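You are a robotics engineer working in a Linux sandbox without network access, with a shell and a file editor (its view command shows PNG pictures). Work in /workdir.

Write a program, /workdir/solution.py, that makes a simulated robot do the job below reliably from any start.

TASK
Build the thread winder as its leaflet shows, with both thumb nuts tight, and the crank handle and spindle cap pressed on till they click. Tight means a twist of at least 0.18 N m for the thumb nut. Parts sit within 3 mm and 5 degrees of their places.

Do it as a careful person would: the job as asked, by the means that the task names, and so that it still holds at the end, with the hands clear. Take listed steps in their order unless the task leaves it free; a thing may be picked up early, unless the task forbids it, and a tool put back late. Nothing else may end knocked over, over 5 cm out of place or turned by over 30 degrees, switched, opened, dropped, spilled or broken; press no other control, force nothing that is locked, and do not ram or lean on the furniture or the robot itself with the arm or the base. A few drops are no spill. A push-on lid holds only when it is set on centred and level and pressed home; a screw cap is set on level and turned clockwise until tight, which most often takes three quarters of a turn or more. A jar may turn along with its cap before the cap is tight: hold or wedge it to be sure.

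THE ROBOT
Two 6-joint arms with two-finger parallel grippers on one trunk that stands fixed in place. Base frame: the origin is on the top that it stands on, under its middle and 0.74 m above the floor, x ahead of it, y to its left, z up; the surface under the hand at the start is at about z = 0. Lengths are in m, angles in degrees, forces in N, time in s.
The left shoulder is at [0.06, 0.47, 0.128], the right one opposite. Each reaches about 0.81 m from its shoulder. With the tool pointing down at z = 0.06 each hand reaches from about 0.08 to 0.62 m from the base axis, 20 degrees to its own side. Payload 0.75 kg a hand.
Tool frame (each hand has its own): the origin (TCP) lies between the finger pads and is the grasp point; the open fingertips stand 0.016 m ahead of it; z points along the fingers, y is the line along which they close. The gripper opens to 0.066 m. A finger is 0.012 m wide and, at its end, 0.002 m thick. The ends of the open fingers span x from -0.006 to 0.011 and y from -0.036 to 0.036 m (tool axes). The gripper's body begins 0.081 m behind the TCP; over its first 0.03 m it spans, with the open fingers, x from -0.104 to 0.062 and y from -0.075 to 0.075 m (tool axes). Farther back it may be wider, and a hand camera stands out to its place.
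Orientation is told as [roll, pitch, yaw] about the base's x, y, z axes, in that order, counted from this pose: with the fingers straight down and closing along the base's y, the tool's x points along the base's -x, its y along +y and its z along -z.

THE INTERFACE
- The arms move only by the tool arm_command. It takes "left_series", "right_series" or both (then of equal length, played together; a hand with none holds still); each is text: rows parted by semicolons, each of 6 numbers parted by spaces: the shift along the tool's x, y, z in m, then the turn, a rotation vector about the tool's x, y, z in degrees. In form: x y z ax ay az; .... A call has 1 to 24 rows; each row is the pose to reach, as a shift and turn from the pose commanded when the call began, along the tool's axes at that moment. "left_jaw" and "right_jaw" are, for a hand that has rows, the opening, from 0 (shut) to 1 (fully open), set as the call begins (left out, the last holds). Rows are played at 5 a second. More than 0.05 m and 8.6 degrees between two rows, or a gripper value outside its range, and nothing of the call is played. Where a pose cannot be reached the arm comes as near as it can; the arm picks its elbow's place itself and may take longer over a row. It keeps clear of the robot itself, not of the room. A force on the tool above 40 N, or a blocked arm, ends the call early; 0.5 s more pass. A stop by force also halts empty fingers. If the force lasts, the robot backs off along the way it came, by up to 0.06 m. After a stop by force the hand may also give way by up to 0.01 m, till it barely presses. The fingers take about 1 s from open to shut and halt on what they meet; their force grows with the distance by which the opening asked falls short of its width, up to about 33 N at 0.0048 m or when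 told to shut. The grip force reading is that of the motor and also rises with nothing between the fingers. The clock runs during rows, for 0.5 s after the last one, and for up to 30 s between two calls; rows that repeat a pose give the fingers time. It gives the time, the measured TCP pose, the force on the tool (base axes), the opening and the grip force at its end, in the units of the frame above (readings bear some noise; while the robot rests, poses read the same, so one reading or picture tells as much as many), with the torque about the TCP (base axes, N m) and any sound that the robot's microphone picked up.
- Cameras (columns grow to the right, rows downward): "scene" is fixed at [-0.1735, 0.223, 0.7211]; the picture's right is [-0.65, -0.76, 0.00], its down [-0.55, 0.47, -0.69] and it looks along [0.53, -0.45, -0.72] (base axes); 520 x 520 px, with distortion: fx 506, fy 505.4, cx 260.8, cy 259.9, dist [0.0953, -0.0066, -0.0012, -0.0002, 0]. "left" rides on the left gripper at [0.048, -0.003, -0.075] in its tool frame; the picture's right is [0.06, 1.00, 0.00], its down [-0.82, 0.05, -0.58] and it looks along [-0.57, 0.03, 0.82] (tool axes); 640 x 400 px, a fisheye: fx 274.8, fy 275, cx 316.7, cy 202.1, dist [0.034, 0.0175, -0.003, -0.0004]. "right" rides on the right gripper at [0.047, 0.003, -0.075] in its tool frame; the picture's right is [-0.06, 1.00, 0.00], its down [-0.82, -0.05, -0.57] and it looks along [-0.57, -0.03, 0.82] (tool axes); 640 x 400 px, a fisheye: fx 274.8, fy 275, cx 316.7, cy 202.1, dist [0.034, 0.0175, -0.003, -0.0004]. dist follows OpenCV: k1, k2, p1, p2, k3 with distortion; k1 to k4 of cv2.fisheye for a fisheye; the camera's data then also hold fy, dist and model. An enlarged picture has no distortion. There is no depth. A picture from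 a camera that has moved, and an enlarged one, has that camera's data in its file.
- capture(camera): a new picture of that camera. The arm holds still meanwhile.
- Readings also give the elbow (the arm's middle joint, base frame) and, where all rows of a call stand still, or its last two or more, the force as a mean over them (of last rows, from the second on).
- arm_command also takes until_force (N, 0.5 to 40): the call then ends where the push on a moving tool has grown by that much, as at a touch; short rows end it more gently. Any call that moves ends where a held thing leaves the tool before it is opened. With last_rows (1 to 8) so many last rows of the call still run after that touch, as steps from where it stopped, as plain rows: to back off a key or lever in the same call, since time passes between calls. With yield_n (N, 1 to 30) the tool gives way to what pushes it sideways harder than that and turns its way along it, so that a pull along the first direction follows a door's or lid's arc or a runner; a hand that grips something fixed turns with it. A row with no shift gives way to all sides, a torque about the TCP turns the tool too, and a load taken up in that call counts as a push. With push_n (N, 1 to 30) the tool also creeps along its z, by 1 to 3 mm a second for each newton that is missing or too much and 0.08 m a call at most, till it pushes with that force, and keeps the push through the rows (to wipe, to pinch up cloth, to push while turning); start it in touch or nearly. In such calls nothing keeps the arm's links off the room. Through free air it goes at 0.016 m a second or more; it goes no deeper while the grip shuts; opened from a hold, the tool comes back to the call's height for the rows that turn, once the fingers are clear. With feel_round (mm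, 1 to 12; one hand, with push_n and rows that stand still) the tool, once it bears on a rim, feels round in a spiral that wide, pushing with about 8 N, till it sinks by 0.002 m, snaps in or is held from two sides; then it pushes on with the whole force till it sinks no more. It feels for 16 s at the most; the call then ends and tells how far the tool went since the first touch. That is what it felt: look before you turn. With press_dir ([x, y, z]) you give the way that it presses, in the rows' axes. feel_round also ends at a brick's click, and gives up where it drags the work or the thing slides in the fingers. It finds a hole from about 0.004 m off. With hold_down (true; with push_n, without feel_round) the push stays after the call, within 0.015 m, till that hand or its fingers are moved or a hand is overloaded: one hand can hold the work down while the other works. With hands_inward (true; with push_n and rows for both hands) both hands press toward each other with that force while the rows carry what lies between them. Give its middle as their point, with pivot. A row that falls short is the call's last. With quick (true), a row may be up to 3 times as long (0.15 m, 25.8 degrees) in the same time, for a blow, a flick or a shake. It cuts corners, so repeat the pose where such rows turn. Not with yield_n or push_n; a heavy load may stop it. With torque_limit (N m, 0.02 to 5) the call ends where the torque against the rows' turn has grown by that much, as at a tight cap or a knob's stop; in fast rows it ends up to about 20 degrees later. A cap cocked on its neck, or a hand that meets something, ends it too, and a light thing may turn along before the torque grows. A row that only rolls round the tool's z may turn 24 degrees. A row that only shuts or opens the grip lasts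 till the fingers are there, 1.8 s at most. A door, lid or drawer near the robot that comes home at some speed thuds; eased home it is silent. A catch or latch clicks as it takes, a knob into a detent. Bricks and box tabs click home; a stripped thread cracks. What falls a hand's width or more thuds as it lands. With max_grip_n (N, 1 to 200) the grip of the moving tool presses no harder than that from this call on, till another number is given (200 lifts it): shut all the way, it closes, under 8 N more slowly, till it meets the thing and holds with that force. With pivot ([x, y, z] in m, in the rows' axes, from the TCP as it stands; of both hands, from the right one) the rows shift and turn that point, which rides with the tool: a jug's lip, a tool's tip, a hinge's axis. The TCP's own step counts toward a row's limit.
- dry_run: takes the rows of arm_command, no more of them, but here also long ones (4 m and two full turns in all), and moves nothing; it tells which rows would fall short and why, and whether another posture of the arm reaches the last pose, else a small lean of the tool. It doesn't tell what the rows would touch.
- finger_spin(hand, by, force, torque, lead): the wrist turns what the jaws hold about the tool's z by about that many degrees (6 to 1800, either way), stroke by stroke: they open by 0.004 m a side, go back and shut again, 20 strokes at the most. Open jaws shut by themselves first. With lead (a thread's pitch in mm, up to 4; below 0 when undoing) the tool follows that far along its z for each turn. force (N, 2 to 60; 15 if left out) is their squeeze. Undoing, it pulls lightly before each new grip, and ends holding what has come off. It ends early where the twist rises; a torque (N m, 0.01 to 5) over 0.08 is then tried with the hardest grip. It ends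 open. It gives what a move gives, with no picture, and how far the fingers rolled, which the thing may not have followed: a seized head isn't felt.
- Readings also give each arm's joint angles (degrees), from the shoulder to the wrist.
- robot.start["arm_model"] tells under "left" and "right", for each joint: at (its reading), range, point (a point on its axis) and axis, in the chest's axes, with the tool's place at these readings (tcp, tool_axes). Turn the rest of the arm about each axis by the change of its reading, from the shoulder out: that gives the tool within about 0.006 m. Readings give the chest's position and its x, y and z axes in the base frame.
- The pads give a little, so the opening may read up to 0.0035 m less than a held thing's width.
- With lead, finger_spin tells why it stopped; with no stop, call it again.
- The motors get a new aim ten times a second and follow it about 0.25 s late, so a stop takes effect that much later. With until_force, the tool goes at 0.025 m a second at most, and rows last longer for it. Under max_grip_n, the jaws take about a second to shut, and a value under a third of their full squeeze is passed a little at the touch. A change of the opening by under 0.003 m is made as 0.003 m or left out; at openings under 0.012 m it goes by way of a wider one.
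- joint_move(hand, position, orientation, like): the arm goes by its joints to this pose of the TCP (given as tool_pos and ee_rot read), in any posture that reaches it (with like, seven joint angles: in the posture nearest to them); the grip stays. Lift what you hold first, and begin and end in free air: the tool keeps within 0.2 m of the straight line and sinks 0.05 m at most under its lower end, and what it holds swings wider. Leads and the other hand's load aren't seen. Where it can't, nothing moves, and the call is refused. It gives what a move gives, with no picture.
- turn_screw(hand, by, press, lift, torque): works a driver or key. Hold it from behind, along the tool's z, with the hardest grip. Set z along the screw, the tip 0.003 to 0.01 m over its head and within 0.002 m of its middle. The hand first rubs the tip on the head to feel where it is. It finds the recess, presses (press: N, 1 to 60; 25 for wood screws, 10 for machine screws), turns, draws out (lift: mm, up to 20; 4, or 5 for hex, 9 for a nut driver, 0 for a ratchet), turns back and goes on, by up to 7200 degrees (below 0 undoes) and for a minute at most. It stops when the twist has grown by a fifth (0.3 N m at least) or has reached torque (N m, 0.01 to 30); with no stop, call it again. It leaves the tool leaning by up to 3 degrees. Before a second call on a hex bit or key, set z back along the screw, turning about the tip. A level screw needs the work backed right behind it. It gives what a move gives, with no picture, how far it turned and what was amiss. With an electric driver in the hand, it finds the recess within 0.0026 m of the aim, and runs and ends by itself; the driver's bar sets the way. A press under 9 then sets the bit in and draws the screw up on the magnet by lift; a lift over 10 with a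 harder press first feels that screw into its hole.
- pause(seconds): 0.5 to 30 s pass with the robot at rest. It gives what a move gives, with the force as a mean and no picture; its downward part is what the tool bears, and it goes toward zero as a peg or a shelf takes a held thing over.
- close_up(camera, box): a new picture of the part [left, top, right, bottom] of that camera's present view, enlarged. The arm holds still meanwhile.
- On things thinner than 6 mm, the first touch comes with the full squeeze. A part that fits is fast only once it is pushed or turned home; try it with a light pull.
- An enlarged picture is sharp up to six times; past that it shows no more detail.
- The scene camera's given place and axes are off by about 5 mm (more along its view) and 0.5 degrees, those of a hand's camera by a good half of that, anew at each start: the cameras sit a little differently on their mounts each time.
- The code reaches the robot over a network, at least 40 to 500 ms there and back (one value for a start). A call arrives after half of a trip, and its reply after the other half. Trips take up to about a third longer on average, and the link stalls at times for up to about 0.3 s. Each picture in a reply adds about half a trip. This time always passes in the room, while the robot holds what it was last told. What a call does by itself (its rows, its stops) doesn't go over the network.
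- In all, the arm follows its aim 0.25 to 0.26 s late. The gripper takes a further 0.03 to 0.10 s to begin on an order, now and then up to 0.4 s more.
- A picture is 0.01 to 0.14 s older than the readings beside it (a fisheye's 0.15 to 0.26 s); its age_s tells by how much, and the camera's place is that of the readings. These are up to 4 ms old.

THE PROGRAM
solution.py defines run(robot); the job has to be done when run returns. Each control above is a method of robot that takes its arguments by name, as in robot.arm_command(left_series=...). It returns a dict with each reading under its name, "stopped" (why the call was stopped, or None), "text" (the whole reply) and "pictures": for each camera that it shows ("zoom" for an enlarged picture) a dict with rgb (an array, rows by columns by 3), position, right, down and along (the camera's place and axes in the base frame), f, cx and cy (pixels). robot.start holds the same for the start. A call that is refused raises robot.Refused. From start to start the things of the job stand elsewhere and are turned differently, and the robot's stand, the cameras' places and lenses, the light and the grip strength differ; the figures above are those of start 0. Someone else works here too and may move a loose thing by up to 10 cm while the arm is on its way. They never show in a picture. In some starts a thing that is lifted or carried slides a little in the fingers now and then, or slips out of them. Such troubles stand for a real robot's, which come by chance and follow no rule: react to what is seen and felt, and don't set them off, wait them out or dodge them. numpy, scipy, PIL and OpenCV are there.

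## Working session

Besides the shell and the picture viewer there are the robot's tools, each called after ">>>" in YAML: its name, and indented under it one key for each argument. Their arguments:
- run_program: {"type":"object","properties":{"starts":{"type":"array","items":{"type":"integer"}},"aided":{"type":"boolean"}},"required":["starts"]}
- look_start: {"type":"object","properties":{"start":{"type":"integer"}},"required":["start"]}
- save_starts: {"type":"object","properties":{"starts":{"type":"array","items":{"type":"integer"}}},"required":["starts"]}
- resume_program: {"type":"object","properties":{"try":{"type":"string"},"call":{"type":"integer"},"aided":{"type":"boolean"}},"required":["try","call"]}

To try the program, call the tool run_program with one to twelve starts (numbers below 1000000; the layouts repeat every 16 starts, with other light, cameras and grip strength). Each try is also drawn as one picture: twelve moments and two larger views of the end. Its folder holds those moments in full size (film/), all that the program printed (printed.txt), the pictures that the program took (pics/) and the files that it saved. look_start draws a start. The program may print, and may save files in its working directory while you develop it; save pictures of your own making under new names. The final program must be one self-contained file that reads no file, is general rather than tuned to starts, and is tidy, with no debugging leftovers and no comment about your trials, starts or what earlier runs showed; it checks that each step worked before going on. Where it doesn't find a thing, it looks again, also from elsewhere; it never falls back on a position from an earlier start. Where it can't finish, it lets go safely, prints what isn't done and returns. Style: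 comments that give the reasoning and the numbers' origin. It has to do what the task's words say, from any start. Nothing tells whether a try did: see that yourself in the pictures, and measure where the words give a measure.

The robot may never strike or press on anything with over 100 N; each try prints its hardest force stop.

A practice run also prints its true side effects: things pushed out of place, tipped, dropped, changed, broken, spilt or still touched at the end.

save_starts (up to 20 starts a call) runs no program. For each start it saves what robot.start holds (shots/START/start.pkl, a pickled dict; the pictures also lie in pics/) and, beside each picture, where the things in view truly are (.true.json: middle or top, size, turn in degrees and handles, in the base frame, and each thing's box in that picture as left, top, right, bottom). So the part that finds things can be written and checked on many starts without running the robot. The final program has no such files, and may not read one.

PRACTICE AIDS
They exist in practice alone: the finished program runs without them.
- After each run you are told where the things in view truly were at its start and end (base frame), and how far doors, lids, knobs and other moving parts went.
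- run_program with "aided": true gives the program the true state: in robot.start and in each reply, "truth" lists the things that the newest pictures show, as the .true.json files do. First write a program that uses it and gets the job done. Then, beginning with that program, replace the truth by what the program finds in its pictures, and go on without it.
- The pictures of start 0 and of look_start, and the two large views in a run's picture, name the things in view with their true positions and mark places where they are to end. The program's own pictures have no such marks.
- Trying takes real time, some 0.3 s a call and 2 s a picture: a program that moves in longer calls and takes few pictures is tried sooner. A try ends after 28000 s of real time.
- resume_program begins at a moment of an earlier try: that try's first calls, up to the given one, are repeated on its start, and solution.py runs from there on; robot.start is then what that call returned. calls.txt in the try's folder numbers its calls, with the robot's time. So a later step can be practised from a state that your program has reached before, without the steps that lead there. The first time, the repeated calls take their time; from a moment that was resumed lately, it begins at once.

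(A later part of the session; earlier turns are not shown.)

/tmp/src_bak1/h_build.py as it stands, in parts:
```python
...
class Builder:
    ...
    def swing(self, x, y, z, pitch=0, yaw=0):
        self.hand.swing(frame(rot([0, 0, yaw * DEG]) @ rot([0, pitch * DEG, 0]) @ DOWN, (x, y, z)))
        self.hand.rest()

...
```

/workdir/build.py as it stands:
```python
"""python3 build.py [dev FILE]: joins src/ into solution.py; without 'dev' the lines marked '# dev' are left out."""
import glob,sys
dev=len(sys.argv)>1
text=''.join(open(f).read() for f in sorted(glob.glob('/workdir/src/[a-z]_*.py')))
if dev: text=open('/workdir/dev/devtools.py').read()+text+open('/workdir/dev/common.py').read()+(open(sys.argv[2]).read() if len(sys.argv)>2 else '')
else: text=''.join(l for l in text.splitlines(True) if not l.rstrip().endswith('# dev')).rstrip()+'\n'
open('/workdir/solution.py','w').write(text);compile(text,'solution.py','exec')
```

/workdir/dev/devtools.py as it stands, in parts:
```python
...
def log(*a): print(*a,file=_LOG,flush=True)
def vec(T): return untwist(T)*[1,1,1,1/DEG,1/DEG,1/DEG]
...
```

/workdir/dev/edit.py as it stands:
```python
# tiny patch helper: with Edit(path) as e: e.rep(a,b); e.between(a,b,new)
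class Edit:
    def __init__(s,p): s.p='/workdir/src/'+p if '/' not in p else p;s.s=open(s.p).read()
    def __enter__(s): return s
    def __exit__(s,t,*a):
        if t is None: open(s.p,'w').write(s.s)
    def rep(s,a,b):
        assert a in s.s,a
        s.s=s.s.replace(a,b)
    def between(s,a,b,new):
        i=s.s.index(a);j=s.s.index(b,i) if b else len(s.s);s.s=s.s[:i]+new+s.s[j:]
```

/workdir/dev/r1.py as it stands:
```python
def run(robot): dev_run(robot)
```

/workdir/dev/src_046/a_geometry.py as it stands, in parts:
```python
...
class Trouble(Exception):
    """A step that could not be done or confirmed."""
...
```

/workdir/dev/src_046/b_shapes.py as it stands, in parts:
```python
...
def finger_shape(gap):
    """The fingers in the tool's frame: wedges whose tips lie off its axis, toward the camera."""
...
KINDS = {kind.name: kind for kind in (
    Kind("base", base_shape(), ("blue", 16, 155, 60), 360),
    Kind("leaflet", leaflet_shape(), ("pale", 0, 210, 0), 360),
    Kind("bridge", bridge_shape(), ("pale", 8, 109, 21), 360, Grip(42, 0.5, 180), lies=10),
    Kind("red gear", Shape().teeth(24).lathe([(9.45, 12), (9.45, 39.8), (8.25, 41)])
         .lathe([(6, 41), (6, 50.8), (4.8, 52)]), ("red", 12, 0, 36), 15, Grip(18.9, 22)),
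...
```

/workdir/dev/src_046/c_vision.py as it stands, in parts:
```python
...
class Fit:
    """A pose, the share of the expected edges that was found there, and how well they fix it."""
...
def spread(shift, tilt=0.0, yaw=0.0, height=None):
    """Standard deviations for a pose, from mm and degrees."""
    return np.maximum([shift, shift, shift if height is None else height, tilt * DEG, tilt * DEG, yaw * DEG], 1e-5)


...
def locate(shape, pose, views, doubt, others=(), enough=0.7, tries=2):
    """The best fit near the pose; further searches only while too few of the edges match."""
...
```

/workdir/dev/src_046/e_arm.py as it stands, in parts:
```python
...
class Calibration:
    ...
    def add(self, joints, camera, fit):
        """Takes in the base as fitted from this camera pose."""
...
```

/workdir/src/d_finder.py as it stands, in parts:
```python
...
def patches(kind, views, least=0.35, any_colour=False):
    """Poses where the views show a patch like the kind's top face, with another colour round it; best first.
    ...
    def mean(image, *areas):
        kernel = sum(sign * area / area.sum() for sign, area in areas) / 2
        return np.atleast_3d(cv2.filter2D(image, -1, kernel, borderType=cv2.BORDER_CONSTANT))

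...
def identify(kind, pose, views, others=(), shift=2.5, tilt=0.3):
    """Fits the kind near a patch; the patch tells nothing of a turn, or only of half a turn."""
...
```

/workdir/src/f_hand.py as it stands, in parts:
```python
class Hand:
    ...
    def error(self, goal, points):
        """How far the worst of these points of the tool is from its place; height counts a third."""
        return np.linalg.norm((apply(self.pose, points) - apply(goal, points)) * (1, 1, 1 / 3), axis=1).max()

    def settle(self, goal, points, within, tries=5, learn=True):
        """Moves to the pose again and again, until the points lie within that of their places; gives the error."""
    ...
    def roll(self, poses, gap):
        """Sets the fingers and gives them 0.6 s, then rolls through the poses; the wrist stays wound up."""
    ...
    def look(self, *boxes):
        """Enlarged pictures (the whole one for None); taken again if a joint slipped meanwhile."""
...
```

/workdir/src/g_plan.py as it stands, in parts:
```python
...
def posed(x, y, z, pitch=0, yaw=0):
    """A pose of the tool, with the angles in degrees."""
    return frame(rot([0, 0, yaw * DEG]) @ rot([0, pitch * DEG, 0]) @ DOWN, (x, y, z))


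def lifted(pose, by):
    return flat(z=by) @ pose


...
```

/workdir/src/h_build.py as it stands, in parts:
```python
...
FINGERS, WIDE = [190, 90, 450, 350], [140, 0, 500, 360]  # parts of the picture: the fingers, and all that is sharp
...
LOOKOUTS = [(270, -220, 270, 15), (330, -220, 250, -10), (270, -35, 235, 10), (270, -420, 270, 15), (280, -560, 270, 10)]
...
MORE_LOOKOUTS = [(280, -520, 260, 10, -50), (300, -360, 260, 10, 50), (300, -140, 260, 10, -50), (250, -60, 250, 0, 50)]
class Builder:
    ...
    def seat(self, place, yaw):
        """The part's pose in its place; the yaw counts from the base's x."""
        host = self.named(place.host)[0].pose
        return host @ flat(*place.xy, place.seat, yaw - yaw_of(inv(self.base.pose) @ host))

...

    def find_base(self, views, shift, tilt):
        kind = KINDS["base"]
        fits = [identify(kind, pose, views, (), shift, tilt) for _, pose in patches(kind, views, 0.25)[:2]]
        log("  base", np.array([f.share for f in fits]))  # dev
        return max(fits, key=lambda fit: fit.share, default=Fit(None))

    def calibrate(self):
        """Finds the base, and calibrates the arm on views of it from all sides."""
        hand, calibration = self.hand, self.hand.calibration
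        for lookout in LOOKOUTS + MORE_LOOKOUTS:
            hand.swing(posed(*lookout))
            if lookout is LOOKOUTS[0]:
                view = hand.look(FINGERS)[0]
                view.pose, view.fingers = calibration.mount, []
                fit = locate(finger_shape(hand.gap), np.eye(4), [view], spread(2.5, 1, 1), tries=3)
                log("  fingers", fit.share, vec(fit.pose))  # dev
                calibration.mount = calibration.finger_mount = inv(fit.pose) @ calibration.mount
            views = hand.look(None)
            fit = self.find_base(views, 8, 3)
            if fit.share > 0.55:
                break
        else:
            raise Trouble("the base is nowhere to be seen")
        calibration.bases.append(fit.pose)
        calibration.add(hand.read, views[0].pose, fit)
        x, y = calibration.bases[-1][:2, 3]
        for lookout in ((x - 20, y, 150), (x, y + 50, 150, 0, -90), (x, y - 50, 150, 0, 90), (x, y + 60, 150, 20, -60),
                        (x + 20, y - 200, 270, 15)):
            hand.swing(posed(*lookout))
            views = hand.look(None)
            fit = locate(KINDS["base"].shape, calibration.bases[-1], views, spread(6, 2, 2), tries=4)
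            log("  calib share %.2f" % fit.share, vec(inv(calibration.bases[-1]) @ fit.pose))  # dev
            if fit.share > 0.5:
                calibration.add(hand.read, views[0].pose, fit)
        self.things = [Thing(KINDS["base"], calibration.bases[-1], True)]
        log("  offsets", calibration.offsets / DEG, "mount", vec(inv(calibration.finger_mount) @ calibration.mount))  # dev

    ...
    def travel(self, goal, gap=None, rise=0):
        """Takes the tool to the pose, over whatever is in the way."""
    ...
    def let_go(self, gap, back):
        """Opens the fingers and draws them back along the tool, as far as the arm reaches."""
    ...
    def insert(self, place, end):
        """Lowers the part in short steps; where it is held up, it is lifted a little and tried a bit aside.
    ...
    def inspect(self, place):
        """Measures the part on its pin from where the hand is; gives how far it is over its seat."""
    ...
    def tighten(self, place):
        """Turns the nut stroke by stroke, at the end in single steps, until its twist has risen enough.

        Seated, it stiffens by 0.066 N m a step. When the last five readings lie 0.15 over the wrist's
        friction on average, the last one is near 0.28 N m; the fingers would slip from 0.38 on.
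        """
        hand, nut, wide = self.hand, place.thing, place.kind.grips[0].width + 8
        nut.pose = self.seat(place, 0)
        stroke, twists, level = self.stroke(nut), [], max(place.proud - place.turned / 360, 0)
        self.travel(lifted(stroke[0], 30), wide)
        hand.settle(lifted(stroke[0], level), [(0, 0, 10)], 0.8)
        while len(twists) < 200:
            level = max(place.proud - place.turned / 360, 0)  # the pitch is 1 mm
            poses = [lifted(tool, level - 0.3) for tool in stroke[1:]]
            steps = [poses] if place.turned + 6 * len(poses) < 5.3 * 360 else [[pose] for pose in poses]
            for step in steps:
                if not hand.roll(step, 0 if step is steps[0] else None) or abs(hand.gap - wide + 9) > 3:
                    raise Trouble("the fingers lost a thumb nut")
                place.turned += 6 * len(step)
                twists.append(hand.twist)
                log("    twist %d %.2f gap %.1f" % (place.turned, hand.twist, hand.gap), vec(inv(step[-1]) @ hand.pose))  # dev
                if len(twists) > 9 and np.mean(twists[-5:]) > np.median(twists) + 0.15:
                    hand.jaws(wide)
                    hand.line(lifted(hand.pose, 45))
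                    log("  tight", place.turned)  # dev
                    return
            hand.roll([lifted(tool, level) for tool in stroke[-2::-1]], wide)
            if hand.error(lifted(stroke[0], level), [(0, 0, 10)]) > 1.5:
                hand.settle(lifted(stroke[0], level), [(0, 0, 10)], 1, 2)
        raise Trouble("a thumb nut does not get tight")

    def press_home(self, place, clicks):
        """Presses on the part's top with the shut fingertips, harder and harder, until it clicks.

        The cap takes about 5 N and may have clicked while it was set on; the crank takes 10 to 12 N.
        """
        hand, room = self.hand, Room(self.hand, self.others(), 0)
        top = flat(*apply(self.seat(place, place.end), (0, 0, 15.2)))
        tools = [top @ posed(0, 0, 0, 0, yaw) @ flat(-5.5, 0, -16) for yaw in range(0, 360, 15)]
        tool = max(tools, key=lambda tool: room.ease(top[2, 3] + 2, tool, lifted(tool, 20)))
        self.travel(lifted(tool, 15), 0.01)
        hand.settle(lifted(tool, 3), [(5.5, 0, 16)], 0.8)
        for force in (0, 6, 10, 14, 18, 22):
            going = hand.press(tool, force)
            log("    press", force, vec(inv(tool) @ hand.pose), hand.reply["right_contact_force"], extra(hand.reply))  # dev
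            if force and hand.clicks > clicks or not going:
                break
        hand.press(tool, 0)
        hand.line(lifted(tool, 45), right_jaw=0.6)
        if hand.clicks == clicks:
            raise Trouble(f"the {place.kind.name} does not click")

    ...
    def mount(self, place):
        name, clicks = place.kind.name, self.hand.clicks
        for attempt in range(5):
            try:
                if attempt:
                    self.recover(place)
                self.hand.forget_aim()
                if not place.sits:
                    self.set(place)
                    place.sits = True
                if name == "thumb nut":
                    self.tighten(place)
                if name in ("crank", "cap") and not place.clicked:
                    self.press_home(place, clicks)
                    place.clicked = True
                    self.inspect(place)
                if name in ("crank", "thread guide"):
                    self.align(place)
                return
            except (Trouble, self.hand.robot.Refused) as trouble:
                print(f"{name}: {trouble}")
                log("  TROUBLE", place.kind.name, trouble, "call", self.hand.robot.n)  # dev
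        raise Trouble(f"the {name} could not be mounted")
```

```bash
cd /workdir; cat > /tmp/p.py <<'E'
import sys;sys.path.insert(0,'dev')
from edit import Edit
with Edit('h_build.py') as e:
    e.between("    def find_base(self, views, shift, tilt):","        calibration.bases.append(fit.pose)",'''    def find_base(self, views, shift, tilt):
        """The best fit at the likeliest patches; glare can take the base's colour away."""
        kind = KINDS["base"]
        found = patches(kind, views, 0.25)[:2] + patches(kind, views, 0.25, any_colour=True)[:1]
        fits = [identify(kind, pose, views, (), shift, tilt) for _, pose in found]
        log("  base", np.array([f.share for f in fits]))  # dev
        return max(fits, key=lambda fit: fit.share, default=Fit(None))

    def find_mount(self):
        """The camera sits up to 12 mm off its stated place; the fingers, whose shape is known, tell where."""
        hand, calibration = self.hand, self.hand.calibration
        for lookout in LOOKOUTS:
            hand.swing(posed(*lookout))
            view = hand.look(FINGERS)[0]
            view.pose, view.fingers = calibration.mount, []
            fit = locate(finger_shape(hand.gap), np.eye(4), [view], spread(4.5, 0.7, 0.7), enough=0.9, tries=5)
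            log("  fingers", fit.share, vec(fit.pose))  # dev
            if fit.share > 0.82:  # a true fit matches over 0.93 of the edges, a false one under 0.7
                calibration.mount = calibration.finger_mount = inv(fit.pose) @ calibration.mount
                return
        raise Trouble("the hand's camera does not show the fingers")

    def calibrate(self):
        """Finds the base, and calibrates the arm on views of it from all sides."""
        hand, calibration = self.hand, self.hand.calibration
        self.find_mount()
        for lookout in LOOKOUTS + MORE_LOOKOUTS:
            hand.swing(posed(*lookout))
            views = hand.look(None)
            fit = self.find_base(views, 8, 3)
            if fit.share > 0.63:  # a true fit matches over 0.75, one with the ends swapped under 0.56
                break
        else:
            raise Trouble("the base is nowhere to be seen")
''')
    e.rep('''            if fit.share > 0.5:
                calibration.add(hand.read, views[0].pose, fit)
''','''            if fit.share > 0.55:
                calibration.add(hand.read, views[0].pose, fit)
        if len(calibration.sightings) < 4:
            raise Trouble("too few views of the base could be used")
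''')
    e.between("        nut.pose = self.seat(place, 0)\n","    def press_home(",'''        nut.pose = self.seat(place, 0)
        stroke, twists, pads = self.stroke(nut), [], [(0, 0, 10)]
        self.travel(lifted(stroke[0], 30), wide)
        while len(twists) < 200:
            level = max(place.proud - place.turned / 360, 0)  # the pitch is 1 mm
            start, poses = lifted(stroke[0], level), [lifted(tool, level - 0.3) for tool in stroke[1:]]
            if twists:
                hand.roll([lifted(tool, level) for tool in stroke[-2::-1]], wide)
            if hand.error(start, pads) > 1.5 and hand.settle(start, pads, 0.9, 3) > 4:
                raise Trouble("the fingers do not get round a thumb nut")
            # It needs six turns; whole strokes end well before that.
            steps = [poses] if place.turned + 6 * len(poses) < 5.3 * 360 else [[pose] for pose in poses]
            for step in steps:
                if not hand.roll(step, 0 if step is steps[0] else None) or abs(hand.gap - wide + 9) > 3:
                    raise Trouble("the fingers lost a thumb nut")
                place.turned += 6 * len(step)
                twists.append(hand.twist)
                log("    twist %d %.2f gap %.1f" % (place.turned, hand.twist, hand.gap), vec(inv(step[-1]) @ hand.pose))  # dev
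                if len(twists) > 9 and np.mean(twists[-5:]) > np.median(twists) + 0.15:
                    log("  tight", place.turned)  # dev
                    return self.let_go(wide, 45)
        raise Trouble("a thumb nut does not get tight")

''')
    e.rep('''                    self.tighten(place)
''','''                    self.tighten(place)
                    if self.inspect(place) > 4.2:  # screwed down it measures about 1.3, just set on about 7
                        raise Trouble("a thumb nut is stiff before it is down")
''')
E
python3 /tmp/p.py; python3 build.py dev dev/r1.py; sed -n '/def tighten/,/def press_home/p' src/h_build.py | head -20
```

```text
    def tighten(self, place):
        """Turns the nut stroke by stroke, at the end in single steps, until its twist has risen enough.

        Seated, it stiffens by 0.066 N m a step. When the last five readings lie 0.15 over the wrist's
        friction on average, the last one is near 0.28 N m; the fingers would slip from 0.38 on.
        """
        hand, nut, wide = self.hand, place.thing, place.kind.grips[0].width + 8
        nut.pose = self.seat(place, 0)
        stroke, twists, pads = self.stroke(nut), [], [(0, 0, 10)]
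        self.travel(lifted(stroke[0], 30), wide)
        while len(twists) < 200:
            level = max(place.proud - place.turned / 360, 0)  # the pitch is 1 mm
            start, poses = lifted(stroke[0], level), [lifted(tool, level - 0.3) for tool in stroke[1:]]
            if twists:
                hand.roll([lifted(tool, level) for tool in stroke[-2::-1]], wide)
            if hand.error(start, pads) > 1.5 and hand.settle(start, pads, 0.9, 3) > 4:
                raise Trouble("the fingers do not get round a thumb nut")
            # It needs six turns; whole strokes end well before that.
            steps = [poses] if place.turned + 6 * len(poses) < 5.3 * 360 else [[pose] for pose in poses]
            for step in steps:
```

>>> run_program:
  starts: [116,82,122,123,124,125,126,127,128,129,130,131]
  aided: true

```text
start 116: the program ran to its end; ended at 1968 s after 1041 calls; force stops 0; side effects: none; picture: runs/048_start116/film.png
truly, at the start (base frame, m): winder base middle [0.259, -0.235, 0.033], turned -95.0 degrees; large red gear middle [0.213, -0.01, 0.026], turned -105.0 degrees; white gear middle [0.388, 0.006, 0.006], turned -82.0 degrees; green spindle gear middle [0.469, 0.069, 0.05], turned -88.0 degrees; bridge plate middle [0.389, -0.2, 0.014], turned -86.0 degrees; spacer sleeve middle [0.453, -0.009, 0.009], turned -83.0 degrees; spacer sleeve middle [0.33, -0.028, 0.009], turned -56.0 degrees; empty yellow core middle [0.294, -0.457, 0.031], turned -91.0 degrees; thread guide middle [0.421, -0.404, 0.036], turned -55.0 degrees; tension disc middle [0.374, -0.357, 0.005], turned -105.0 degrees; tension disc middle [0.45, -0.34, 0.005], turned -96.0 degrees; teal thread spool middle [0.401, -0.487, 0.046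], turned -80.0 degrees; thumb nut middle [0.453, -0.119, 0.007], turned 92.0 degrees; thumb nut middle [0.462, -0.188, 0.007], turned 88.0 degrees; crank handle middle [0.229, -0.479, 0.019], turned -70.0 degrees; spindle cap middle [0.365, -0.413, 0.008], turned 80.0 degrees
truly, at the end (base frame, m): winder base middle [0.259, -0.235, 0.033], turned -95.0 degrees; large red gear middle [0.266, -0.152, 0.044], turned -117.0 degrees; white gear middle [0.261, -0.212, 0.024], turned 119.0 degrees; green spindle gear middle [0.258, -0.255, 0.068], turned -80.0 degrees; bridge plate middle [0.263, -0.195, 0.037], turned -95.0 degrees; spacer sleeve middle [0.254, -0.293, 0.024], turned -71.0 degrees; spacer sleeve middle [0.271, -0.098, 0.024], turned -30.0 degrees; empty yellow core middle [0.258, -0.255, 0.076], turned -50.0 degrees; thread guide middle [0.21, -0.321, 0.052], turned 86.0 degrees; tension disc middle [0.213, -0.364, 0.021], turned -123.0 degrees; tension disc middle [0.213, -0.364, 0.03], turned -10.0 degrees; teal thread spool middle [0.279, -0.361, 0.062], turned -54.0 degrees; thumb nut middle [0.271, -0.099, 0.047], turned 87.0 degrees; thumb nut middle [0.255, -0.292, 0.047], turned -14.0 degrees; crank handle middle [0.268, -0.134, 0.078], turned -96.0 degrees; spindle cap middle [0.258, -0.255, 0.116], turned 136.0 degrees
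all in place

start 82: the program ran to its end; ended at 1802 s after 1052 calls; force stops 0; side effects: none; picture: runs/048_start82/film.png
truly, at the start (base frame, m): winder base middle [0.25, -0.224, 0.033], turned -82.0 degrees; large red gear middle [0.239, 0.011, 0.026], turned -89.0 degrees; white gear middle [0.361, 0.005, 0.006], turned -87.0 degrees; green spindle gear middle [0.431, 0.037, 0.05], turned -97.0 degrees; bridge plate middle [0.381, -0.154, 0.014], turned -91.0 degrees; spacer sleeve middle [0.442, -0.032, 0.009], turned -100.0 degrees; spacer sleeve middle [0.473, -0.086, 0.009], turned -97.0 degrees; empty yellow core middle [0.317, -0.421, 0.031], turned -110.0 degrees; thread guide middle [0.341, -0.495, 0.036], turned -82.0 degrees; tension disc middle [0.395, -0.373, 0.005], turned -95.0 degrees; tension disc middle [0.433, -0.313, 0.005], turned -97.0 degrees; teal thread spool middle [0.464, -0.412, 0.046], turned -82.0 degrees; thumb nut middle [0.468, -0.125, 0.007], turned 88.0 degrees; thumb nut middle [0.457, -0.194, 0.007], turned 104.0 degrees; crank handle middle [0.197, -0.502, 0.019], turned -86.0 degrees; spindle cap middle [0.263, -0.465, 0.008], turned 91.0 degrees
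truly, at the end (base frame, m): winder base middle [0.25, -0.224, 0.033], turned -81.0 degrees; large red gear middle [0.237, -0.143, 0.044], turned -105.0 degrees; white gear middle [0.247, -0.202, 0.024], turned 133.0 degrees; green spindle gear middle [0.253, -0.244, 0.068], turned -96.0 degrees; bridge plate middle [0.244, -0.185, 0.037], turned -81.0 degrees; spacer sleeve middle [0.229, -0.089, 0.024], turned 164.0 degrees; spacer sleeve middle [0.258, -0.282, 0.024], turned -89.0 degrees; empty yellow core middle [0.253, -0.244, 0.076], turned -72.0 degrees; thread guide middle [0.222, -0.319, 0.052], turned 99.0 degrees; tension disc middle [0.234, -0.36, 0.021], turned 138.0 degrees; tension disc middle [0.234, -0.36, 0.03], turned -163.0 degrees; teal thread spool middle [0.298, -0.342, 0.062], turned -14.0 degrees; thumb nut middle [0.258, -0.281, 0.047], turned -27.0 degrees; thumb nut middle [0.229, -0.089, 0.047], turned -45.0 degrees; crank handle middle [0.235, -0.124, 0.078], turned -82.0 degrees; spindle cap middle [0.253, -0.244, 0.116], turned 128.0 degrees
white gear: the white gear is not where it should be
all in place

start 122: the program ran to its end; ended at 804 s after 453 calls; force stops 0; side effects: none; picture: runs/048_start122/film.png
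truly, at the start (base frame, m): winder base middle [0.267, -0.218, 0.033], turned -83.0 degrees; large red gear middle [0.107, -0.067, 0.026], turned -71.0 degrees; white gear middle [0.369, 0.011, 0.006], turned -101.0 degrees; green spindle gear middle [0.44, 0.088, 0.05], turned -115.0 degrees; bridge plate middle [0.396, -0.193, 0.014], turned -90.0 degrees; spacer sleeve middle [0.441, 0.035, 0.009], turned -100.0 degrees; spacer sleeve middle [0.463, -0.071, 0.009], turned -116.0 degrees; empty yellow core middle [0.303, -0.437, 0.031], turned -66.0 degrees; thread guide middle [0.374, -0.354, 0.036], turned -121.0 degrees; tension disc middle [0.457, -0.261, 0.005], turned -81.0 degrees; tension disc middle [0.441, -0.344, 0.005], turned -55.0 degrees; teal thread spool middle [0.406, -0.513, 0.046], turned -72.0 degrees; thumb nut middle [0.456, -0.133, 0.007], turned 87.0 degrees; thumb nut middle [0.458, -0.192, 0.007], turned 98.0 degrees; crank handle middle [0.201, -0.462, 0.019], turned -123.0 degrees; spindle cap middle [0.259, -0.496, 0.008], turned 102.0 degrees
truly, at the end (base frame, m): winder base middle [0.266, -0.218, 0.033], turned -83.0 degrees; large red gear middle [0.255, -0.136, 0.044], turned 0.0 degrees; white gear middle [0.263, -0.196, 0.024], turned 87.0 degrees; green spindle gear middle [0.269, -0.238, 0.068], turned -127.0 degrees; bridge plate middle [0.355, -0.176, 0.004], turned -85.0 degrees; spacer sleeve middle [0.249, -0.082, 0.025], turned 148.0 degrees; spacer sleeve middle [0.274, -0.275, 0.025], turned -33.0 degrees; empty yellow core middle [0.303, -0.437, 0.031], turned -66.0 degrees; thread guide middle [0.374, -0.354, 0.036], turned -121.0 degrees; tension disc middle [0.458, -0.261, 0.005], turned -81.0 degrees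; tension disc middle [0.441, -0.344, 0.005], turned -55.0 degrees; teal thread spool middle [0.406, -0.513, 0.046], turned -72.0 degrees; thumb nut middle [0.456, -0.133, 0.007], turned 87.0 degrees; thumb nut middle [0.458, -0.192, 0.007], turned 98.0 degrees; crank handle middle [0.201, -0.462, 0.019], turned -123.0 degrees; spindle cap middle [0.259, -0.496, 0.008], turned 102.0 degrees
white gear: the white gear is not where it should be
bridge: the bridge slipped out of the fingers
bridge: the fingers do not get at the bridge
bridge: the fingers do not get at the bridge
bridge: the fingers do not get at the bridge
bridge: the fingers do not get at the bridge
failed ^
  File "solution.py", line 1713, in mount
    raise Trouble(f"the {name} could not be mounted")
<run_path>.Trouble: the bridge could not be mounted

bridge [  8.7  93.1 -33.1] yaw -2; thumb nut [ 75.9 198.6 -40.6] yaw 0; thumb nut [-60.4 193.4 -40.6] yaw 0; core [201.7   9.7 -43.8] yaw 0; crank [ 331.3 -106.6  -58.8] yaw -40; cap [ 254.9  -41.2 -107.3] yaw 0; tension disc [ 13.5 194.  -16. ] yaw 0; tension disc [ 13.5 194.  -25. ] yaw 0; thread guide [ 57.5 132.3 -16. ] yaw -38; spool [184.7  72.1 -16. ] yaw 0

start 123: the program ran to its end; ended at 1584 s after 923 calls; force stops 0; side effects: none; picture: runs/048_start123/film.png
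truly, at the start (base frame, m): winder base middle [0.224, -0.249, 0.033], turned -94.0 degrees; large red gear middle [0.162, -0.01, 0.026], turned -79.0 degrees; white gear middle [0.342, 0.007, 0.006], turned -105.0 degrees; green spindle gear middle [0.454, 0.081, 0.05], turned -82.0 degrees; bridge plate middle [0.366, -0.233, 0.014], turned -94.0 degrees; spacer sleeve middle [0.462, 0.006, 0.009], turned -56.0 degrees; spacer sleeve middle [0.414, -0.066, 0.009], turned -125.0 degrees; empty yellow core middle [0.258, -0.447, 0.031], turned -85.0 degrees; thread guide middle [0.424, -0.389, 0.036], turned -68.0 degrees; tension disc middle [0.446, -0.234, 0.005], turned -105.0 degrees; tension disc middle [0.353, -0.421, 0.005], turned -83.0 degrees; teal thread spool middle [0.333, -0.514, 0.046], turned -81.0 degrees; thumb nut middle [0.332, -0.07, 0.007], turned 98.0 degrees; thumb nut middle [0.429, -0.164, 0.007], turned 98.0 degrees; crank handle middle [0.207, -0.478, 0.019], turned -103.0 degrees; spindle cap middle [0.196, -0.541, 0.008], turned 61.0 degrees
truly, at the end (base frame, m): winder base middle [0.224, -0.249, 0.033], turned -94.0 degrees; large red gear middle [0.23, -0.166, 0.044], turned -131.0 degrees; white gear middle [0.226, -0.226, 0.024], turned 97.0 degrees; green spindle gear middle [0.223, -0.268, 0.068], turned -80.0 degrees; bridge plate middle [0.227, -0.209, 0.037], turned -94.0 degrees; spacer sleeve middle [0.22, -0.306, 0.024], turned -47.0 degrees; spacer sleeve middle [0.234, -0.112, 0.024], turned -101.0 degrees; empty yellow core middle [0.223, -0.268, 0.076], turned -30.0 degrees; thread guide middle [0.176, -0.335, 0.052], turned -93.0 degrees; tension disc middle [0.179, -0.378, 0.03], turned 159.0 degrees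; tension disc middle [0.179, -0.378, 0.021], turned -72.0 degrees; teal thread spool middle [0.245, -0.375, 0.062], turned -41.0 degrees; thumb nut middle [0.234, -0.112, 0.047], turned 77.0 degrees; thumb nut middle [0.22, -0.306, 0.047], turned -14.0 degrees; crank handle middle [0.231, -0.148, 0.078], turned -94.0 degrees; spindle cap middle [0.223, -0.268, 0.116], turned 146.0 degrees
all in place

start 124: the program ran to its end; ended at 1542 s after 935 calls; force stops 0; side effects: none; picture: runs/048_start124/film.png
truly, at the start (base frame, m): winder base middle [0.266, -0.23, 0.033], turned -94.0 degrees; large red gear middle [0.241, -0.007, 0.026], turned -88.0 degrees; white gear middle [0.389, -0.048, 0.006], turned -110.0 degrees; green spindle gear middle [0.49, 0.038, 0.05], turned -101.0 degrees; bridge plate middle [0.378, -0.206, 0.014], turned -90.0 degrees; spacer sleeve middle [0.427, 0.041, 0.009], turned -68.0 degrees; spacer sleeve middle [0.379, 0.023, 0.009], turned -102.0 degrees; empty yellow core middle [0.267, -0.426, 0.031], turned -62.0 degrees; thread guide middle [0.409, -0.416, 0.036], turned -82.0 degrees; tension disc middle [0.456, -0.273, 0.005], turned -86.0 degrees; tension disc middle [0.454, -0.409, 0.005], turned -111.0 degrees; teal thread spool middle [0.368, -0.529, 0.046], turned -53.0 degrees; thumb nut middle [0.44, -0.152, 0.007], turned 74.0 degrees; thumb nut middle [0.46, -0.214, 0.007], turned 92.0 degrees; crank handle middle [0.21, -0.443, 0.019], turned -111.0 degrees; spindle cap middle [0.32, -0.458, 0.008], turned 103.0 degrees
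truly, at the end (base frame, m): winder base middle [0.266, -0.23, 0.033], turned -94.0 degrees; large red gear middle [0.271, -0.148, 0.044], turned -87.0 degrees; white gear middle [0.267, -0.208, 0.024], turned 98.0 degrees; green spindle gear middle [0.264, -0.25, 0.068], turned -108.0 degrees; bridge plate middle [0.269, -0.19, 0.037], turned -94.0 degrees; spacer sleeve middle [0.262, -0.287, 0.024], turned -57.0 degrees; spacer sleeve middle [0.274, -0.093, 0.024], turned 75.0 degrees; empty yellow core middle [0.265, -0.249, 0.076], turned -20.0 degrees; thread guide middle [0.218, -0.317, 0.052], turned 87.0 degrees; tension disc middle [0.222, -0.36, 0.03], turned 106.0 degrees; tension disc middle [0.222, -0.36, 0.021], turned 36.0 degrees; teal thread spool middle [0.288, -0.356, 0.062], turned -11.0 degrees; thumb nut middle [0.274, -0.093, 0.047], turned -74.0 degrees; thumb nut middle [0.262, -0.288, 0.047], turned -12.0 degrees; crank handle middle [0.272, -0.129, 0.078], turned -93.0 degrees; spindle cap middle [0.264, -0.25, 0.116], turned 145.0 degrees
all in place

start 125: the program ran to its end; ended at 1614 s after 977 calls; force stops 0; side effects: none; picture: runs/048_start125/film.png
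truly, at the start (base frame, m): winder base middle [0.238, -0.231, 0.033], turned -71.0 degrees; large red gear middle [0.166, 0.026, 0.026], turned -108.0 degrees; white gear middle [0.36, -0.019, 0.006], turned -83.0 degrees; green spindle gear middle [0.474, 0.068, 0.05], turned -108.0 degrees; bridge plate middle [0.39, -0.185, 0.014], turned -90.0 degrees; spacer sleeve middle [0.356, 0.064, 0.009], turned -107.0 degrees; spacer sleeve middle [0.417, -0.026, 0.009], turned -87.0 degrees; empty yellow core middle [0.282, -0.432, 0.031], turned -65.0 degrees; thread guide middle [0.458, -0.405, 0.036], turned -102.0 degrees; tension disc middle [0.456, -0.28, 0.005], turned -92.0 degrees; tension disc middle [0.343, -0.469, 0.005], turned -123.0 degrees; teal thread spool middle [0.419, -0.482, 0.046], turned -94.0 degrees; thumb nut middle [0.462, -0.157, 0.007], turned 85.0 degrees; thumb nut middle [0.408, -0.326, 0.007], turned 73.0 degrees; crank handle middle [0.203, -0.469, 0.019], turned -88.0 degrees; spindle cap middle [0.376, -0.415, 0.008], turned 77.0 degrees
truly, at the end (base frame, m): winder base middle [0.238, -0.231, 0.033], turned -71.0 degrees; large red gear middle [0.211, -0.153, 0.044], turned -50.0 degrees; white gear middle [0.231, -0.21, 0.024], turned -150.0 degrees; green spindle gear middle [0.244, -0.25, 0.068], turned -86.0 degrees; bridge plate middle [0.226, -0.194, 0.037], turned -71.0 degrees; spacer sleeve middle [0.194, -0.102, 0.024], turned 150.0 degrees; spacer sleeve middle [0.256, -0.285, 0.024], turned -24.0 degrees; empty yellow core middle [0.245, -0.25, 0.076], turned -32.0 degrees; thread guide middle [0.227, -0.33, 0.052], turned -71.0 degrees; tension disc middle [0.246, -0.368, 0.03], turned 121.0 degrees; tension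 disc middle [0.246, -0.368, 0.021], turned -149.0 degrees; teal thread spool middle [0.306, -0.34, 0.062], turned -67.0 degrees; thumb nut middle [0.256, -0.286, 0.047], turned 16.0 degrees; thumb nut middle [0.194, -0.101, 0.047], turned 134.0 degrees; crank handle middle [0.206, -0.136, 0.078], turned -72.0 degrees; spindle cap middle [0.244, -0.25, 0.116], turned 141.0 degrees
all in place

start 126: the program ran to its end; ended at 1715 s after 991 calls; force stops 0; side effects: none; picture: runs/048_start126/film.png
truly, at the start (base frame, m): winder base middle [0.223, -0.222, 0.033], turned -103.0 degrees; large red gear middle [0.141, 0.027, 0.026], turned -102.0 degrees; white gear middle [0.291, 0.028, 0.006], turned -59.0 degrees; green spindle gear middle [0.426, 0.08, 0.05], turned -72.0 degrees; bridge plate middle [0.381, -0.194, 0.014], turned -81.0 degrees; spacer sleeve middle [0.391, 0.011, 0.009], turned -83.0 degrees; spacer sleeve middle [0.454, -0.058, 0.009], turned -92.0 degrees; empty yellow core middle [0.258, -0.429, 0.031], turned -71.0 degrees; thread guide middle [0.379, -0.451, 0.036], turned -114.0 degrees; tension disc middle [0.455, -0.293, 0.005], turned -94.0 degrees; tension disc middle [0.459, -0.244, 0.005], turned -93.0 degrees; teal thread spool middle [0.371, -0.363, 0.046], turned -81.0 degrees; thumb nut middle [0.456, -0.139, 0.007], turned 99.0 degrees; thumb nut middle [0.452, -0.192, 0.007], turned 85.0 degrees; crank handle middle [0.183, -0.458, 0.019], turned -95.0 degrees; spindle cap middle [0.278, -0.532, 0.008], turned 88.0 degrees
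truly, at the end (base frame, m): winder base middle [0.223, -0.222, 0.033], turned -103.0 degrees; large red gear middle [0.242, -0.141, 0.044], turned -66.0 degrees; white gear middle [0.228, -0.2, 0.024], turned 133.0 degrees; green spindle gear middle [0.218, -0.241, 0.068], turned -60.0 degrees; bridge plate middle [0.231, -0.183, 0.037], turned -103.0 degrees; spacer sleeve middle [0.254, -0.088, 0.024], turned 84.0 degrees; spacer sleeve middle [0.21, -0.278, 0.024], turned -106.0 degrees; empty yellow core middle [0.218, -0.241, 0.076], turned -39.0 degrees; thread guide middle [0.162, -0.3, 0.052], turned -103.0 degrees; tension disc middle [0.158, -0.342, 0.021], turned 148.0 degrees; tension disc middle [0.158, -0.342, 0.03], turned 86.0 degrees; teal thread spool middle [0.224, -0.349, 0.062], turned -65.0 degrees; thumb nut middle [0.21, -0.278, 0.047], turned -17.0 degrees; thumb nut middle [0.254, -0.088, 0.047], turned -115.0 degrees; crank handle middle [0.246, -0.123, 0.078], turned -105.0 degrees; spindle cap middle [0.218, -0.241, 0.116], turned 150.0 degrees
all in place

start 127: the program ran to its end; ended at 1586 s after 955 calls; force stops 0; side effects: none; picture: runs/048_start127/film.png
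truly, at the start (base frame, m): winder base middle [0.22, -0.219, 0.033], turned -108.0 degrees; large red gear middle [0.243, 0.033, 0.026], turned -104.0 degrees; white gear middle [0.39, -0.024, 0.006], turned -99.0 degrees; green spindle gear middle [0.407, 0.046, 0.05], turned -103.0 degrees; bridge plate middle [0.376, -0.251, 0.014], turned -85.0 degrees; spacer sleeve middle [0.473, 0.024, 0.009], turned -89.0 degrees; spacer sleeve middle [0.455, -0.077, 0.009], turned -91.0 degrees; empty yellow core middle [0.233, -0.422, 0.031], turned -68.0 degrees; thread guide middle [0.354, -0.437, 0.036], turned -98.0 degrees; tension disc middle [0.454, -0.264, 0.005], turned -79.0 degrees; tension disc middle [0.455, -0.315, 0.005], turned -86.0 degrees; teal thread spool middle [0.411, -0.42, 0.046], turned -95.0 degrees; thumb nut middle [0.382, -0.094, 0.007], turned 115.0 degrees; thumb nut middle [0.44, -0.123, 0.007], turned 108.0 degrees; crank handle middle [0.204, -0.497, 0.019], turned -76.0 degrees; spindle cap middle [0.33, -0.489, 0.008], turned 66.0 degrees
truly, at the end (base frame, m): winder base middle [0.22, -0.219, 0.033], turned -108.0 degrees; large red gear middle [0.245, -0.14, 0.044], turned -116.0 degrees; white gear middle [0.227, -0.198, 0.024], turned 106.0 degrees; green spindle gear middle [0.214, -0.238, 0.068], turned -93.0 degrees; bridge plate middle [0.232, -0.181, 0.037], turned -108.0 degrees; spacer sleeve middle [0.202, -0.274, 0.024], turned -91.0 degrees; spacer sleeve middle [0.262, -0.09, 0.024], turned -109.0 degrees; empty yellow core middle [0.214, -0.238, 0.076], turned -25.0 degrees; thread guide middle [0.152, -0.292, 0.052], turned -107.0 degrees; tension disc middle [0.145, -0.334, 0.021], turned 82.0 degrees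; tension disc middle [0.145, -0.334, 0.03], turned -133.0 degrees; teal thread spool middle [0.21, -0.346, 0.062], turned -68.0 degrees; thumb nut middle [0.262, -0.089, 0.047], turned 97.0 degrees; thumb nut middle [0.202, -0.274, 0.047], turned 63.0 degrees; crank handle middle [0.251, -0.123, 0.078], turned -109.0 degrees; spindle cap middle [0.214, -0.238, 0.116], turned -147.0 degrees
all in place

start 128: the program ran to its end; ended at 1741 s after 1041 calls; force stops 0; side effects: none; picture: runs/048_start128/film.png
truly, at the start (base frame, m): winder base middle [0.246, -0.223, 0.033], turned -101.0 degrees; large red gear middle [0.157, 0.03, 0.026], turned -95.0 degrees; white gear middle [0.327, 0.009, 0.006], turned -65.0 degrees; green spindle gear middle [0.442, 0.055, 0.05], turned -77.0 degrees; bridge plate middle [0.389, -0.218, 0.014], turned -87.0 degrees; spacer sleeve middle [0.363, -0.074, 0.009], turned -73.0 degrees; spacer sleeve middle [0.388, 0.004, 0.009], turned -67.0 degrees; empty yellow core middle [0.266, -0.422, 0.031], turned -99.0 degrees; thread guide middle [0.365, -0.382, 0.036], turned -119.0 degrees; tension disc middle [0.454, -0.262, 0.005], turned -91.0 degrees; tension disc middle [0.375, -0.466, 0.005], turned -123.0 degrees; teal thread spool middle [0.452, -0.486, 0.046], turned -101.0 degrees; thumb nut middle [0.411, -0.051, 0.007], turned 81.0 degrees; thumb nut middle [0.452, -0.197, 0.007], turned 90.0 degrees; crank handle middle [0.217, -0.508, 0.019], turned -63.0 degrees; spindle cap middle [0.197, -0.446, 0.008], turned 108.0 degrees
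truly, at the end (base frame, m): winder base middle [0.246, -0.223, 0.033], turned -101.0 degrees; large red gear middle [0.263, -0.141, 0.044], turned -47.0 degrees; white gear middle [0.251, -0.2, 0.024], turned 157.0 degrees; green spindle gear middle [0.242, -0.242, 0.068], turned -87.0 degrees; bridge plate middle [0.254, -0.183, 0.037], turned -101.0 degrees; spacer sleeve middle [0.274, -0.088, 0.024], turned -56.0 degrees; spacer sleeve middle [0.235, -0.279, 0.024], turned -51.0 degrees; empty yellow core middle [0.242, -0.243, 0.076], turned -66.0 degrees; thread guide middle [0.187, -0.302, 0.052], turned 79.0 degrees; tension disc middle [0.185, -0.345, 0.03], turned 91.0 degrees; tension disc middle [0.185, -0.345, 0.021], turned 75.0 degrees; teal thread spool middle [0.252, -0.35, 0.062], turned -25.0 degrees; thumb nut middle [0.273, -0.088, 0.047], turned 41.0 degrees; thumb nut middle [0.235, -0.279, 0.047], turned -24.0 degrees; crank handle middle [0.267, -0.123, 0.078], turned -103.0 degrees; spindle cap middle [0.242, -0.242, 0.116], turned 129.0 degrees
all in place

start 129: the program ran to its end; ended at 1468 s after 908 calls; force stops 0; side effects: none; picture: runs/048_start129/film.png
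truly, at the start (base frame, m): winder base middle [0.232, -0.229, 0.033], turned -86.0 degrees; large red gear middle [0.237, 0.024, 0.026], turned -104.0 degrees; white gear middle [0.374, 0.034, 0.006], turned -97.0 degrees; green spindle gear middle [0.447, 0.041, 0.05], turned -57.0 degrees; bridge plate middle [0.355, -0.207, 0.014], turned -91.0 degrees; spacer sleeve middle [0.372, -0.061, 0.009], turned -96.0 degrees; spacer sleeve middle [0.453, -0.026, 0.009], turned -95.0 degrees; empty yellow core middle [0.388, -0.411, 0.031], turned -66.0 degrees; thread guide middle [0.329, -0.429, 0.036], turned -60.0 degrees; tension disc middle [0.393, -0.353, 0.005], turned -89.0 degrees; tension disc middle [0.439, -0.303, 0.005], turned -105.0 degrees; teal thread spool middle [0.34, -0.535, 0.046], turned -123.0 degrees; thumb nut middle [0.414, -0.104, 0.007], turned 96.0 degrees; thumb nut middle [0.456, -0.207, 0.007], turned 106.0 degrees; crank handle middle [0.115, -0.337, 0.019], turned -62.0 degrees; spindle cap middle [0.262, -0.494, 0.008], turned 117.0 degrees
truly, at the end (base frame, m): winder base middle [0.232, -0.229, 0.033], turned -86.0 degrees; large red gear middle [0.226, -0.147, 0.044], turned -123.0 degrees; white gear middle [0.23, -0.207, 0.024], turned 128.0 degrees; green spindle gear middle [0.233, -0.249, 0.068], turned -72.0 degrees; bridge plate middle [0.229, -0.19, 0.037], turned -86.0 degrees; spacer sleeve middle [0.222, -0.093, 0.024], turned -55.0 degrees; spacer sleeve middle [0.236, -0.287, 0.024], turned -78.0 degrees; empty yellow core middle [0.233, -0.249, 0.076], turned -16.0 degrees; thread guide middle [0.196, -0.322, 0.052], turned 95.0 degrees; tension disc middle [0.205, -0.363, 0.021], turned -128.0 degrees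; tension disc middle [0.205, -0.363, 0.03], turned 173.0 degrees; teal thread spool middle [0.271, -0.351, 0.062], turned -73.0 degrees; thumb nut middle [0.222, -0.093, 0.047], turned 56.0 degrees; thumb nut middle [0.236, -0.287, 0.047], turned -5.0 degrees; crank handle middle [0.226, -0.129, 0.078], turned -88.0 degrees; spindle cap middle [0.233, -0.249, 0.116], turned 167.0 degrees
all in place

start 130: the program ran to its end; ended at 1681 s after 919 calls; force stops 0; side effects: none; picture: runs/048_start130/film.png
truly, at the start (base frame, m): winder base middle [0.25, -0.224, 0.033], turned -82.0 degrees; large red gear middle [0.239, 0.011, 0.026], turned -89.0 degrees; white gear middle [0.361, 0.005, 0.006], turned -87.0 degrees; green spindle gear middle [0.431, 0.036, 0.05], turned -97.0 degrees; bridge plate middle [0.38, -0.154, 0.014], turned -91.0 degrees; spacer sleeve middle [0.442, -0.032, 0.009], turned -100.0 degrees; spacer sleeve middle [0.473, -0.086, 0.009], turned -97.0 degrees; empty yellow core middle [0.316, -0.421, 0.031], turned -110.0 degrees; thread guide middle [0.34, -0.495, 0.036], turned -82.0 degrees; tension disc middle [0.395, -0.373, 0.005], turned -95.0 degrees; tension disc middle [0.432, -0.313, 0.005], turned -97.0 degrees; teal thread spool middle [0.464, -0.412, 0.046], turned -82.0 degrees; thumb nut middle [0.468, -0.125, 0.007], turned 88.0 degrees; thumb nut middle [0.457, -0.194, 0.007], turned 104.0 degrees; crank handle middle [0.197, -0.502, 0.019], turned -86.0 degrees; spindle cap middle [0.263, -0.466, 0.008], turned 91.0 degrees
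truly, at the end (base frame, m): winder base middle [0.25, -0.224, 0.033], turned -81.0 degrees; large red gear middle [0.238, -0.143, 0.044], turned -104.0 degrees; white gear middle [0.247, -0.202, 0.024], turned 132.0 degrees; green spindle gear middle [0.253, -0.244, 0.068], turned -96.0 degrees; bridge plate middle [0.244, -0.186, 0.037], turned -82.0 degrees; spacer sleeve middle [0.23, -0.089, 0.024], turned 163.0 degrees; spacer sleeve middle [0.259, -0.282, 0.024], turned -89.0 degrees; empty yellow core middle [0.316, -0.421, 0.031], turned -110.0 degrees; thread guide middle [0.34, -0.495, 0.036], turned -82.0 degrees; tension disc middle [0.395, -0.373, 0.005], turned -95.0 degrees; tension disc middle [0.432, -0.313, 0.005], turned -97.0 degrees; teal thread spool middle [0.464, -0.412, 0.046], turned -82.0 degrees; thumb nut middle [0.259, -0.281, 0.047], turned -26.0 degrees; thumb nut middle [0.23, -0.089, 0.047], turned 43.0 degrees; crank handle middle [0.197, -0.502, 0.019], turned -86.0 degrees; spindle cap middle [0.263, -0.466, 0.008], turned 91.0 degrees
white gear: the fingers missed the white gear
core: the core is not where it should be
core: the core is not where it should be
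core: the core is not where it should be
core: the core is not where it should be
core: the core is not where it should be
failed ^^^
  File "solution.py", line 1713, in mount
    raise Trouble(f"the {name} could not be mounted")
<run_path>.Trouble: the core could not be mounted

core [184.7  34.  -43.8] yaw 0; crank [367.6 -97.8 -58.8] yaw -5; cap [ 220.9  -25.4 -107.3] yaw 0; tension disc [ 37.  155.6 -16. ] yaw 0; tension disc [ 37.  155.6 -25. ] yaw 0; thread guide [191.1  88.2 -16. ] yaw -1; spool [ 94.  151.1 -16. ] yaw 0

start 131: the program ran to its end; ended at 1860 s after 965 calls; force stops 0; side effects: none; picture: runs/048_start131/film.png
truly, at the start (base frame, m): winder base middle [0.243, -0.222, 0.033], turned -79.0 degrees; large red gear middle [0.212, -0.001, 0.026], turned -92.0 degrees; white gear middle [0.326, 0.007, 0.006], turned -70.0 degrees; green spindle gear middle [0.463, 0.077, 0.05], turned -59.0 degrees; bridge plate middle [0.399, -0.163, 0.014], turned -88.0 degrees; spacer sleeve middle [0.443, 0.008, 0.009], turned -127.0 degrees; spacer sleeve middle [0.478, -0.071, 0.009], turned -88.0 degrees; empty yellow core middle [0.194, -0.469, 0.031], turned -70.0 degrees; thread guide middle [0.409, -0.462, 0.036], turned -76.0 degrees; tension disc middle [0.467, -0.251, 0.005], turned -77.0 degrees; tension disc middle [0.469, -0.402, 0.005], turned -98.0 degrees; teal thread spool middle [0.379, -0.342, 0.046], turned -54.0 degrees; thumb nut middle [0.464, -0.15, 0.007], turned 81.0 degrees; thumb nut middle [0.472, -0.197, 0.007], turned 87.0 degrees; crank handle middle [0.339, -0.505, 0.019], turned -125.0 degrees; spindle cap middle [0.314, -0.43, 0.008], turned 52.0 degrees
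truly, at the end (base frame, m): winder base middle [0.243, -0.222, 0.033], turned -79.0 degrees; large red gear middle [0.227, -0.141, 0.044], turned -101.0 degrees; white gear middle [0.239, -0.2, 0.024], turned 157.0 degrees; green spindle gear middle [0.247, -0.241, 0.068], turned -66.0 degrees; bridge plate middle [0.236, -0.183, 0.037], turned -79.0 degrees; spacer sleeve middle [0.218, -0.087, 0.024], turned 138.0 degrees; spacer sleeve middle [0.254, -0.278, 0.024], turned -8.0 degrees; empty yellow core middle [0.247, -0.241, 0.076], turned -14.0 degrees; thread guide middle [0.219, -0.318, 0.052], turned -80.0 degrees; tension disc middle [0.233, -0.358, 0.021], turned -97.0 degrees; tension disc middle [0.233, -0.358, 0.03], turned 77.0 degrees; teal thread spool middle [0.296, -0.338, 0.062], turned -44.0 degrees; thumb nut middle [0.217, -0.087, 0.047], turned -148.0 degrees; thumb nut middle [0.254, -0.278, 0.047], turned -22.0 degrees; crank handle middle [0.224, -0.122, 0.078], turned -80.0 degrees; spindle cap middle [0.247, -0.241, 0.116], turned 122.0 degrees
all in place
```

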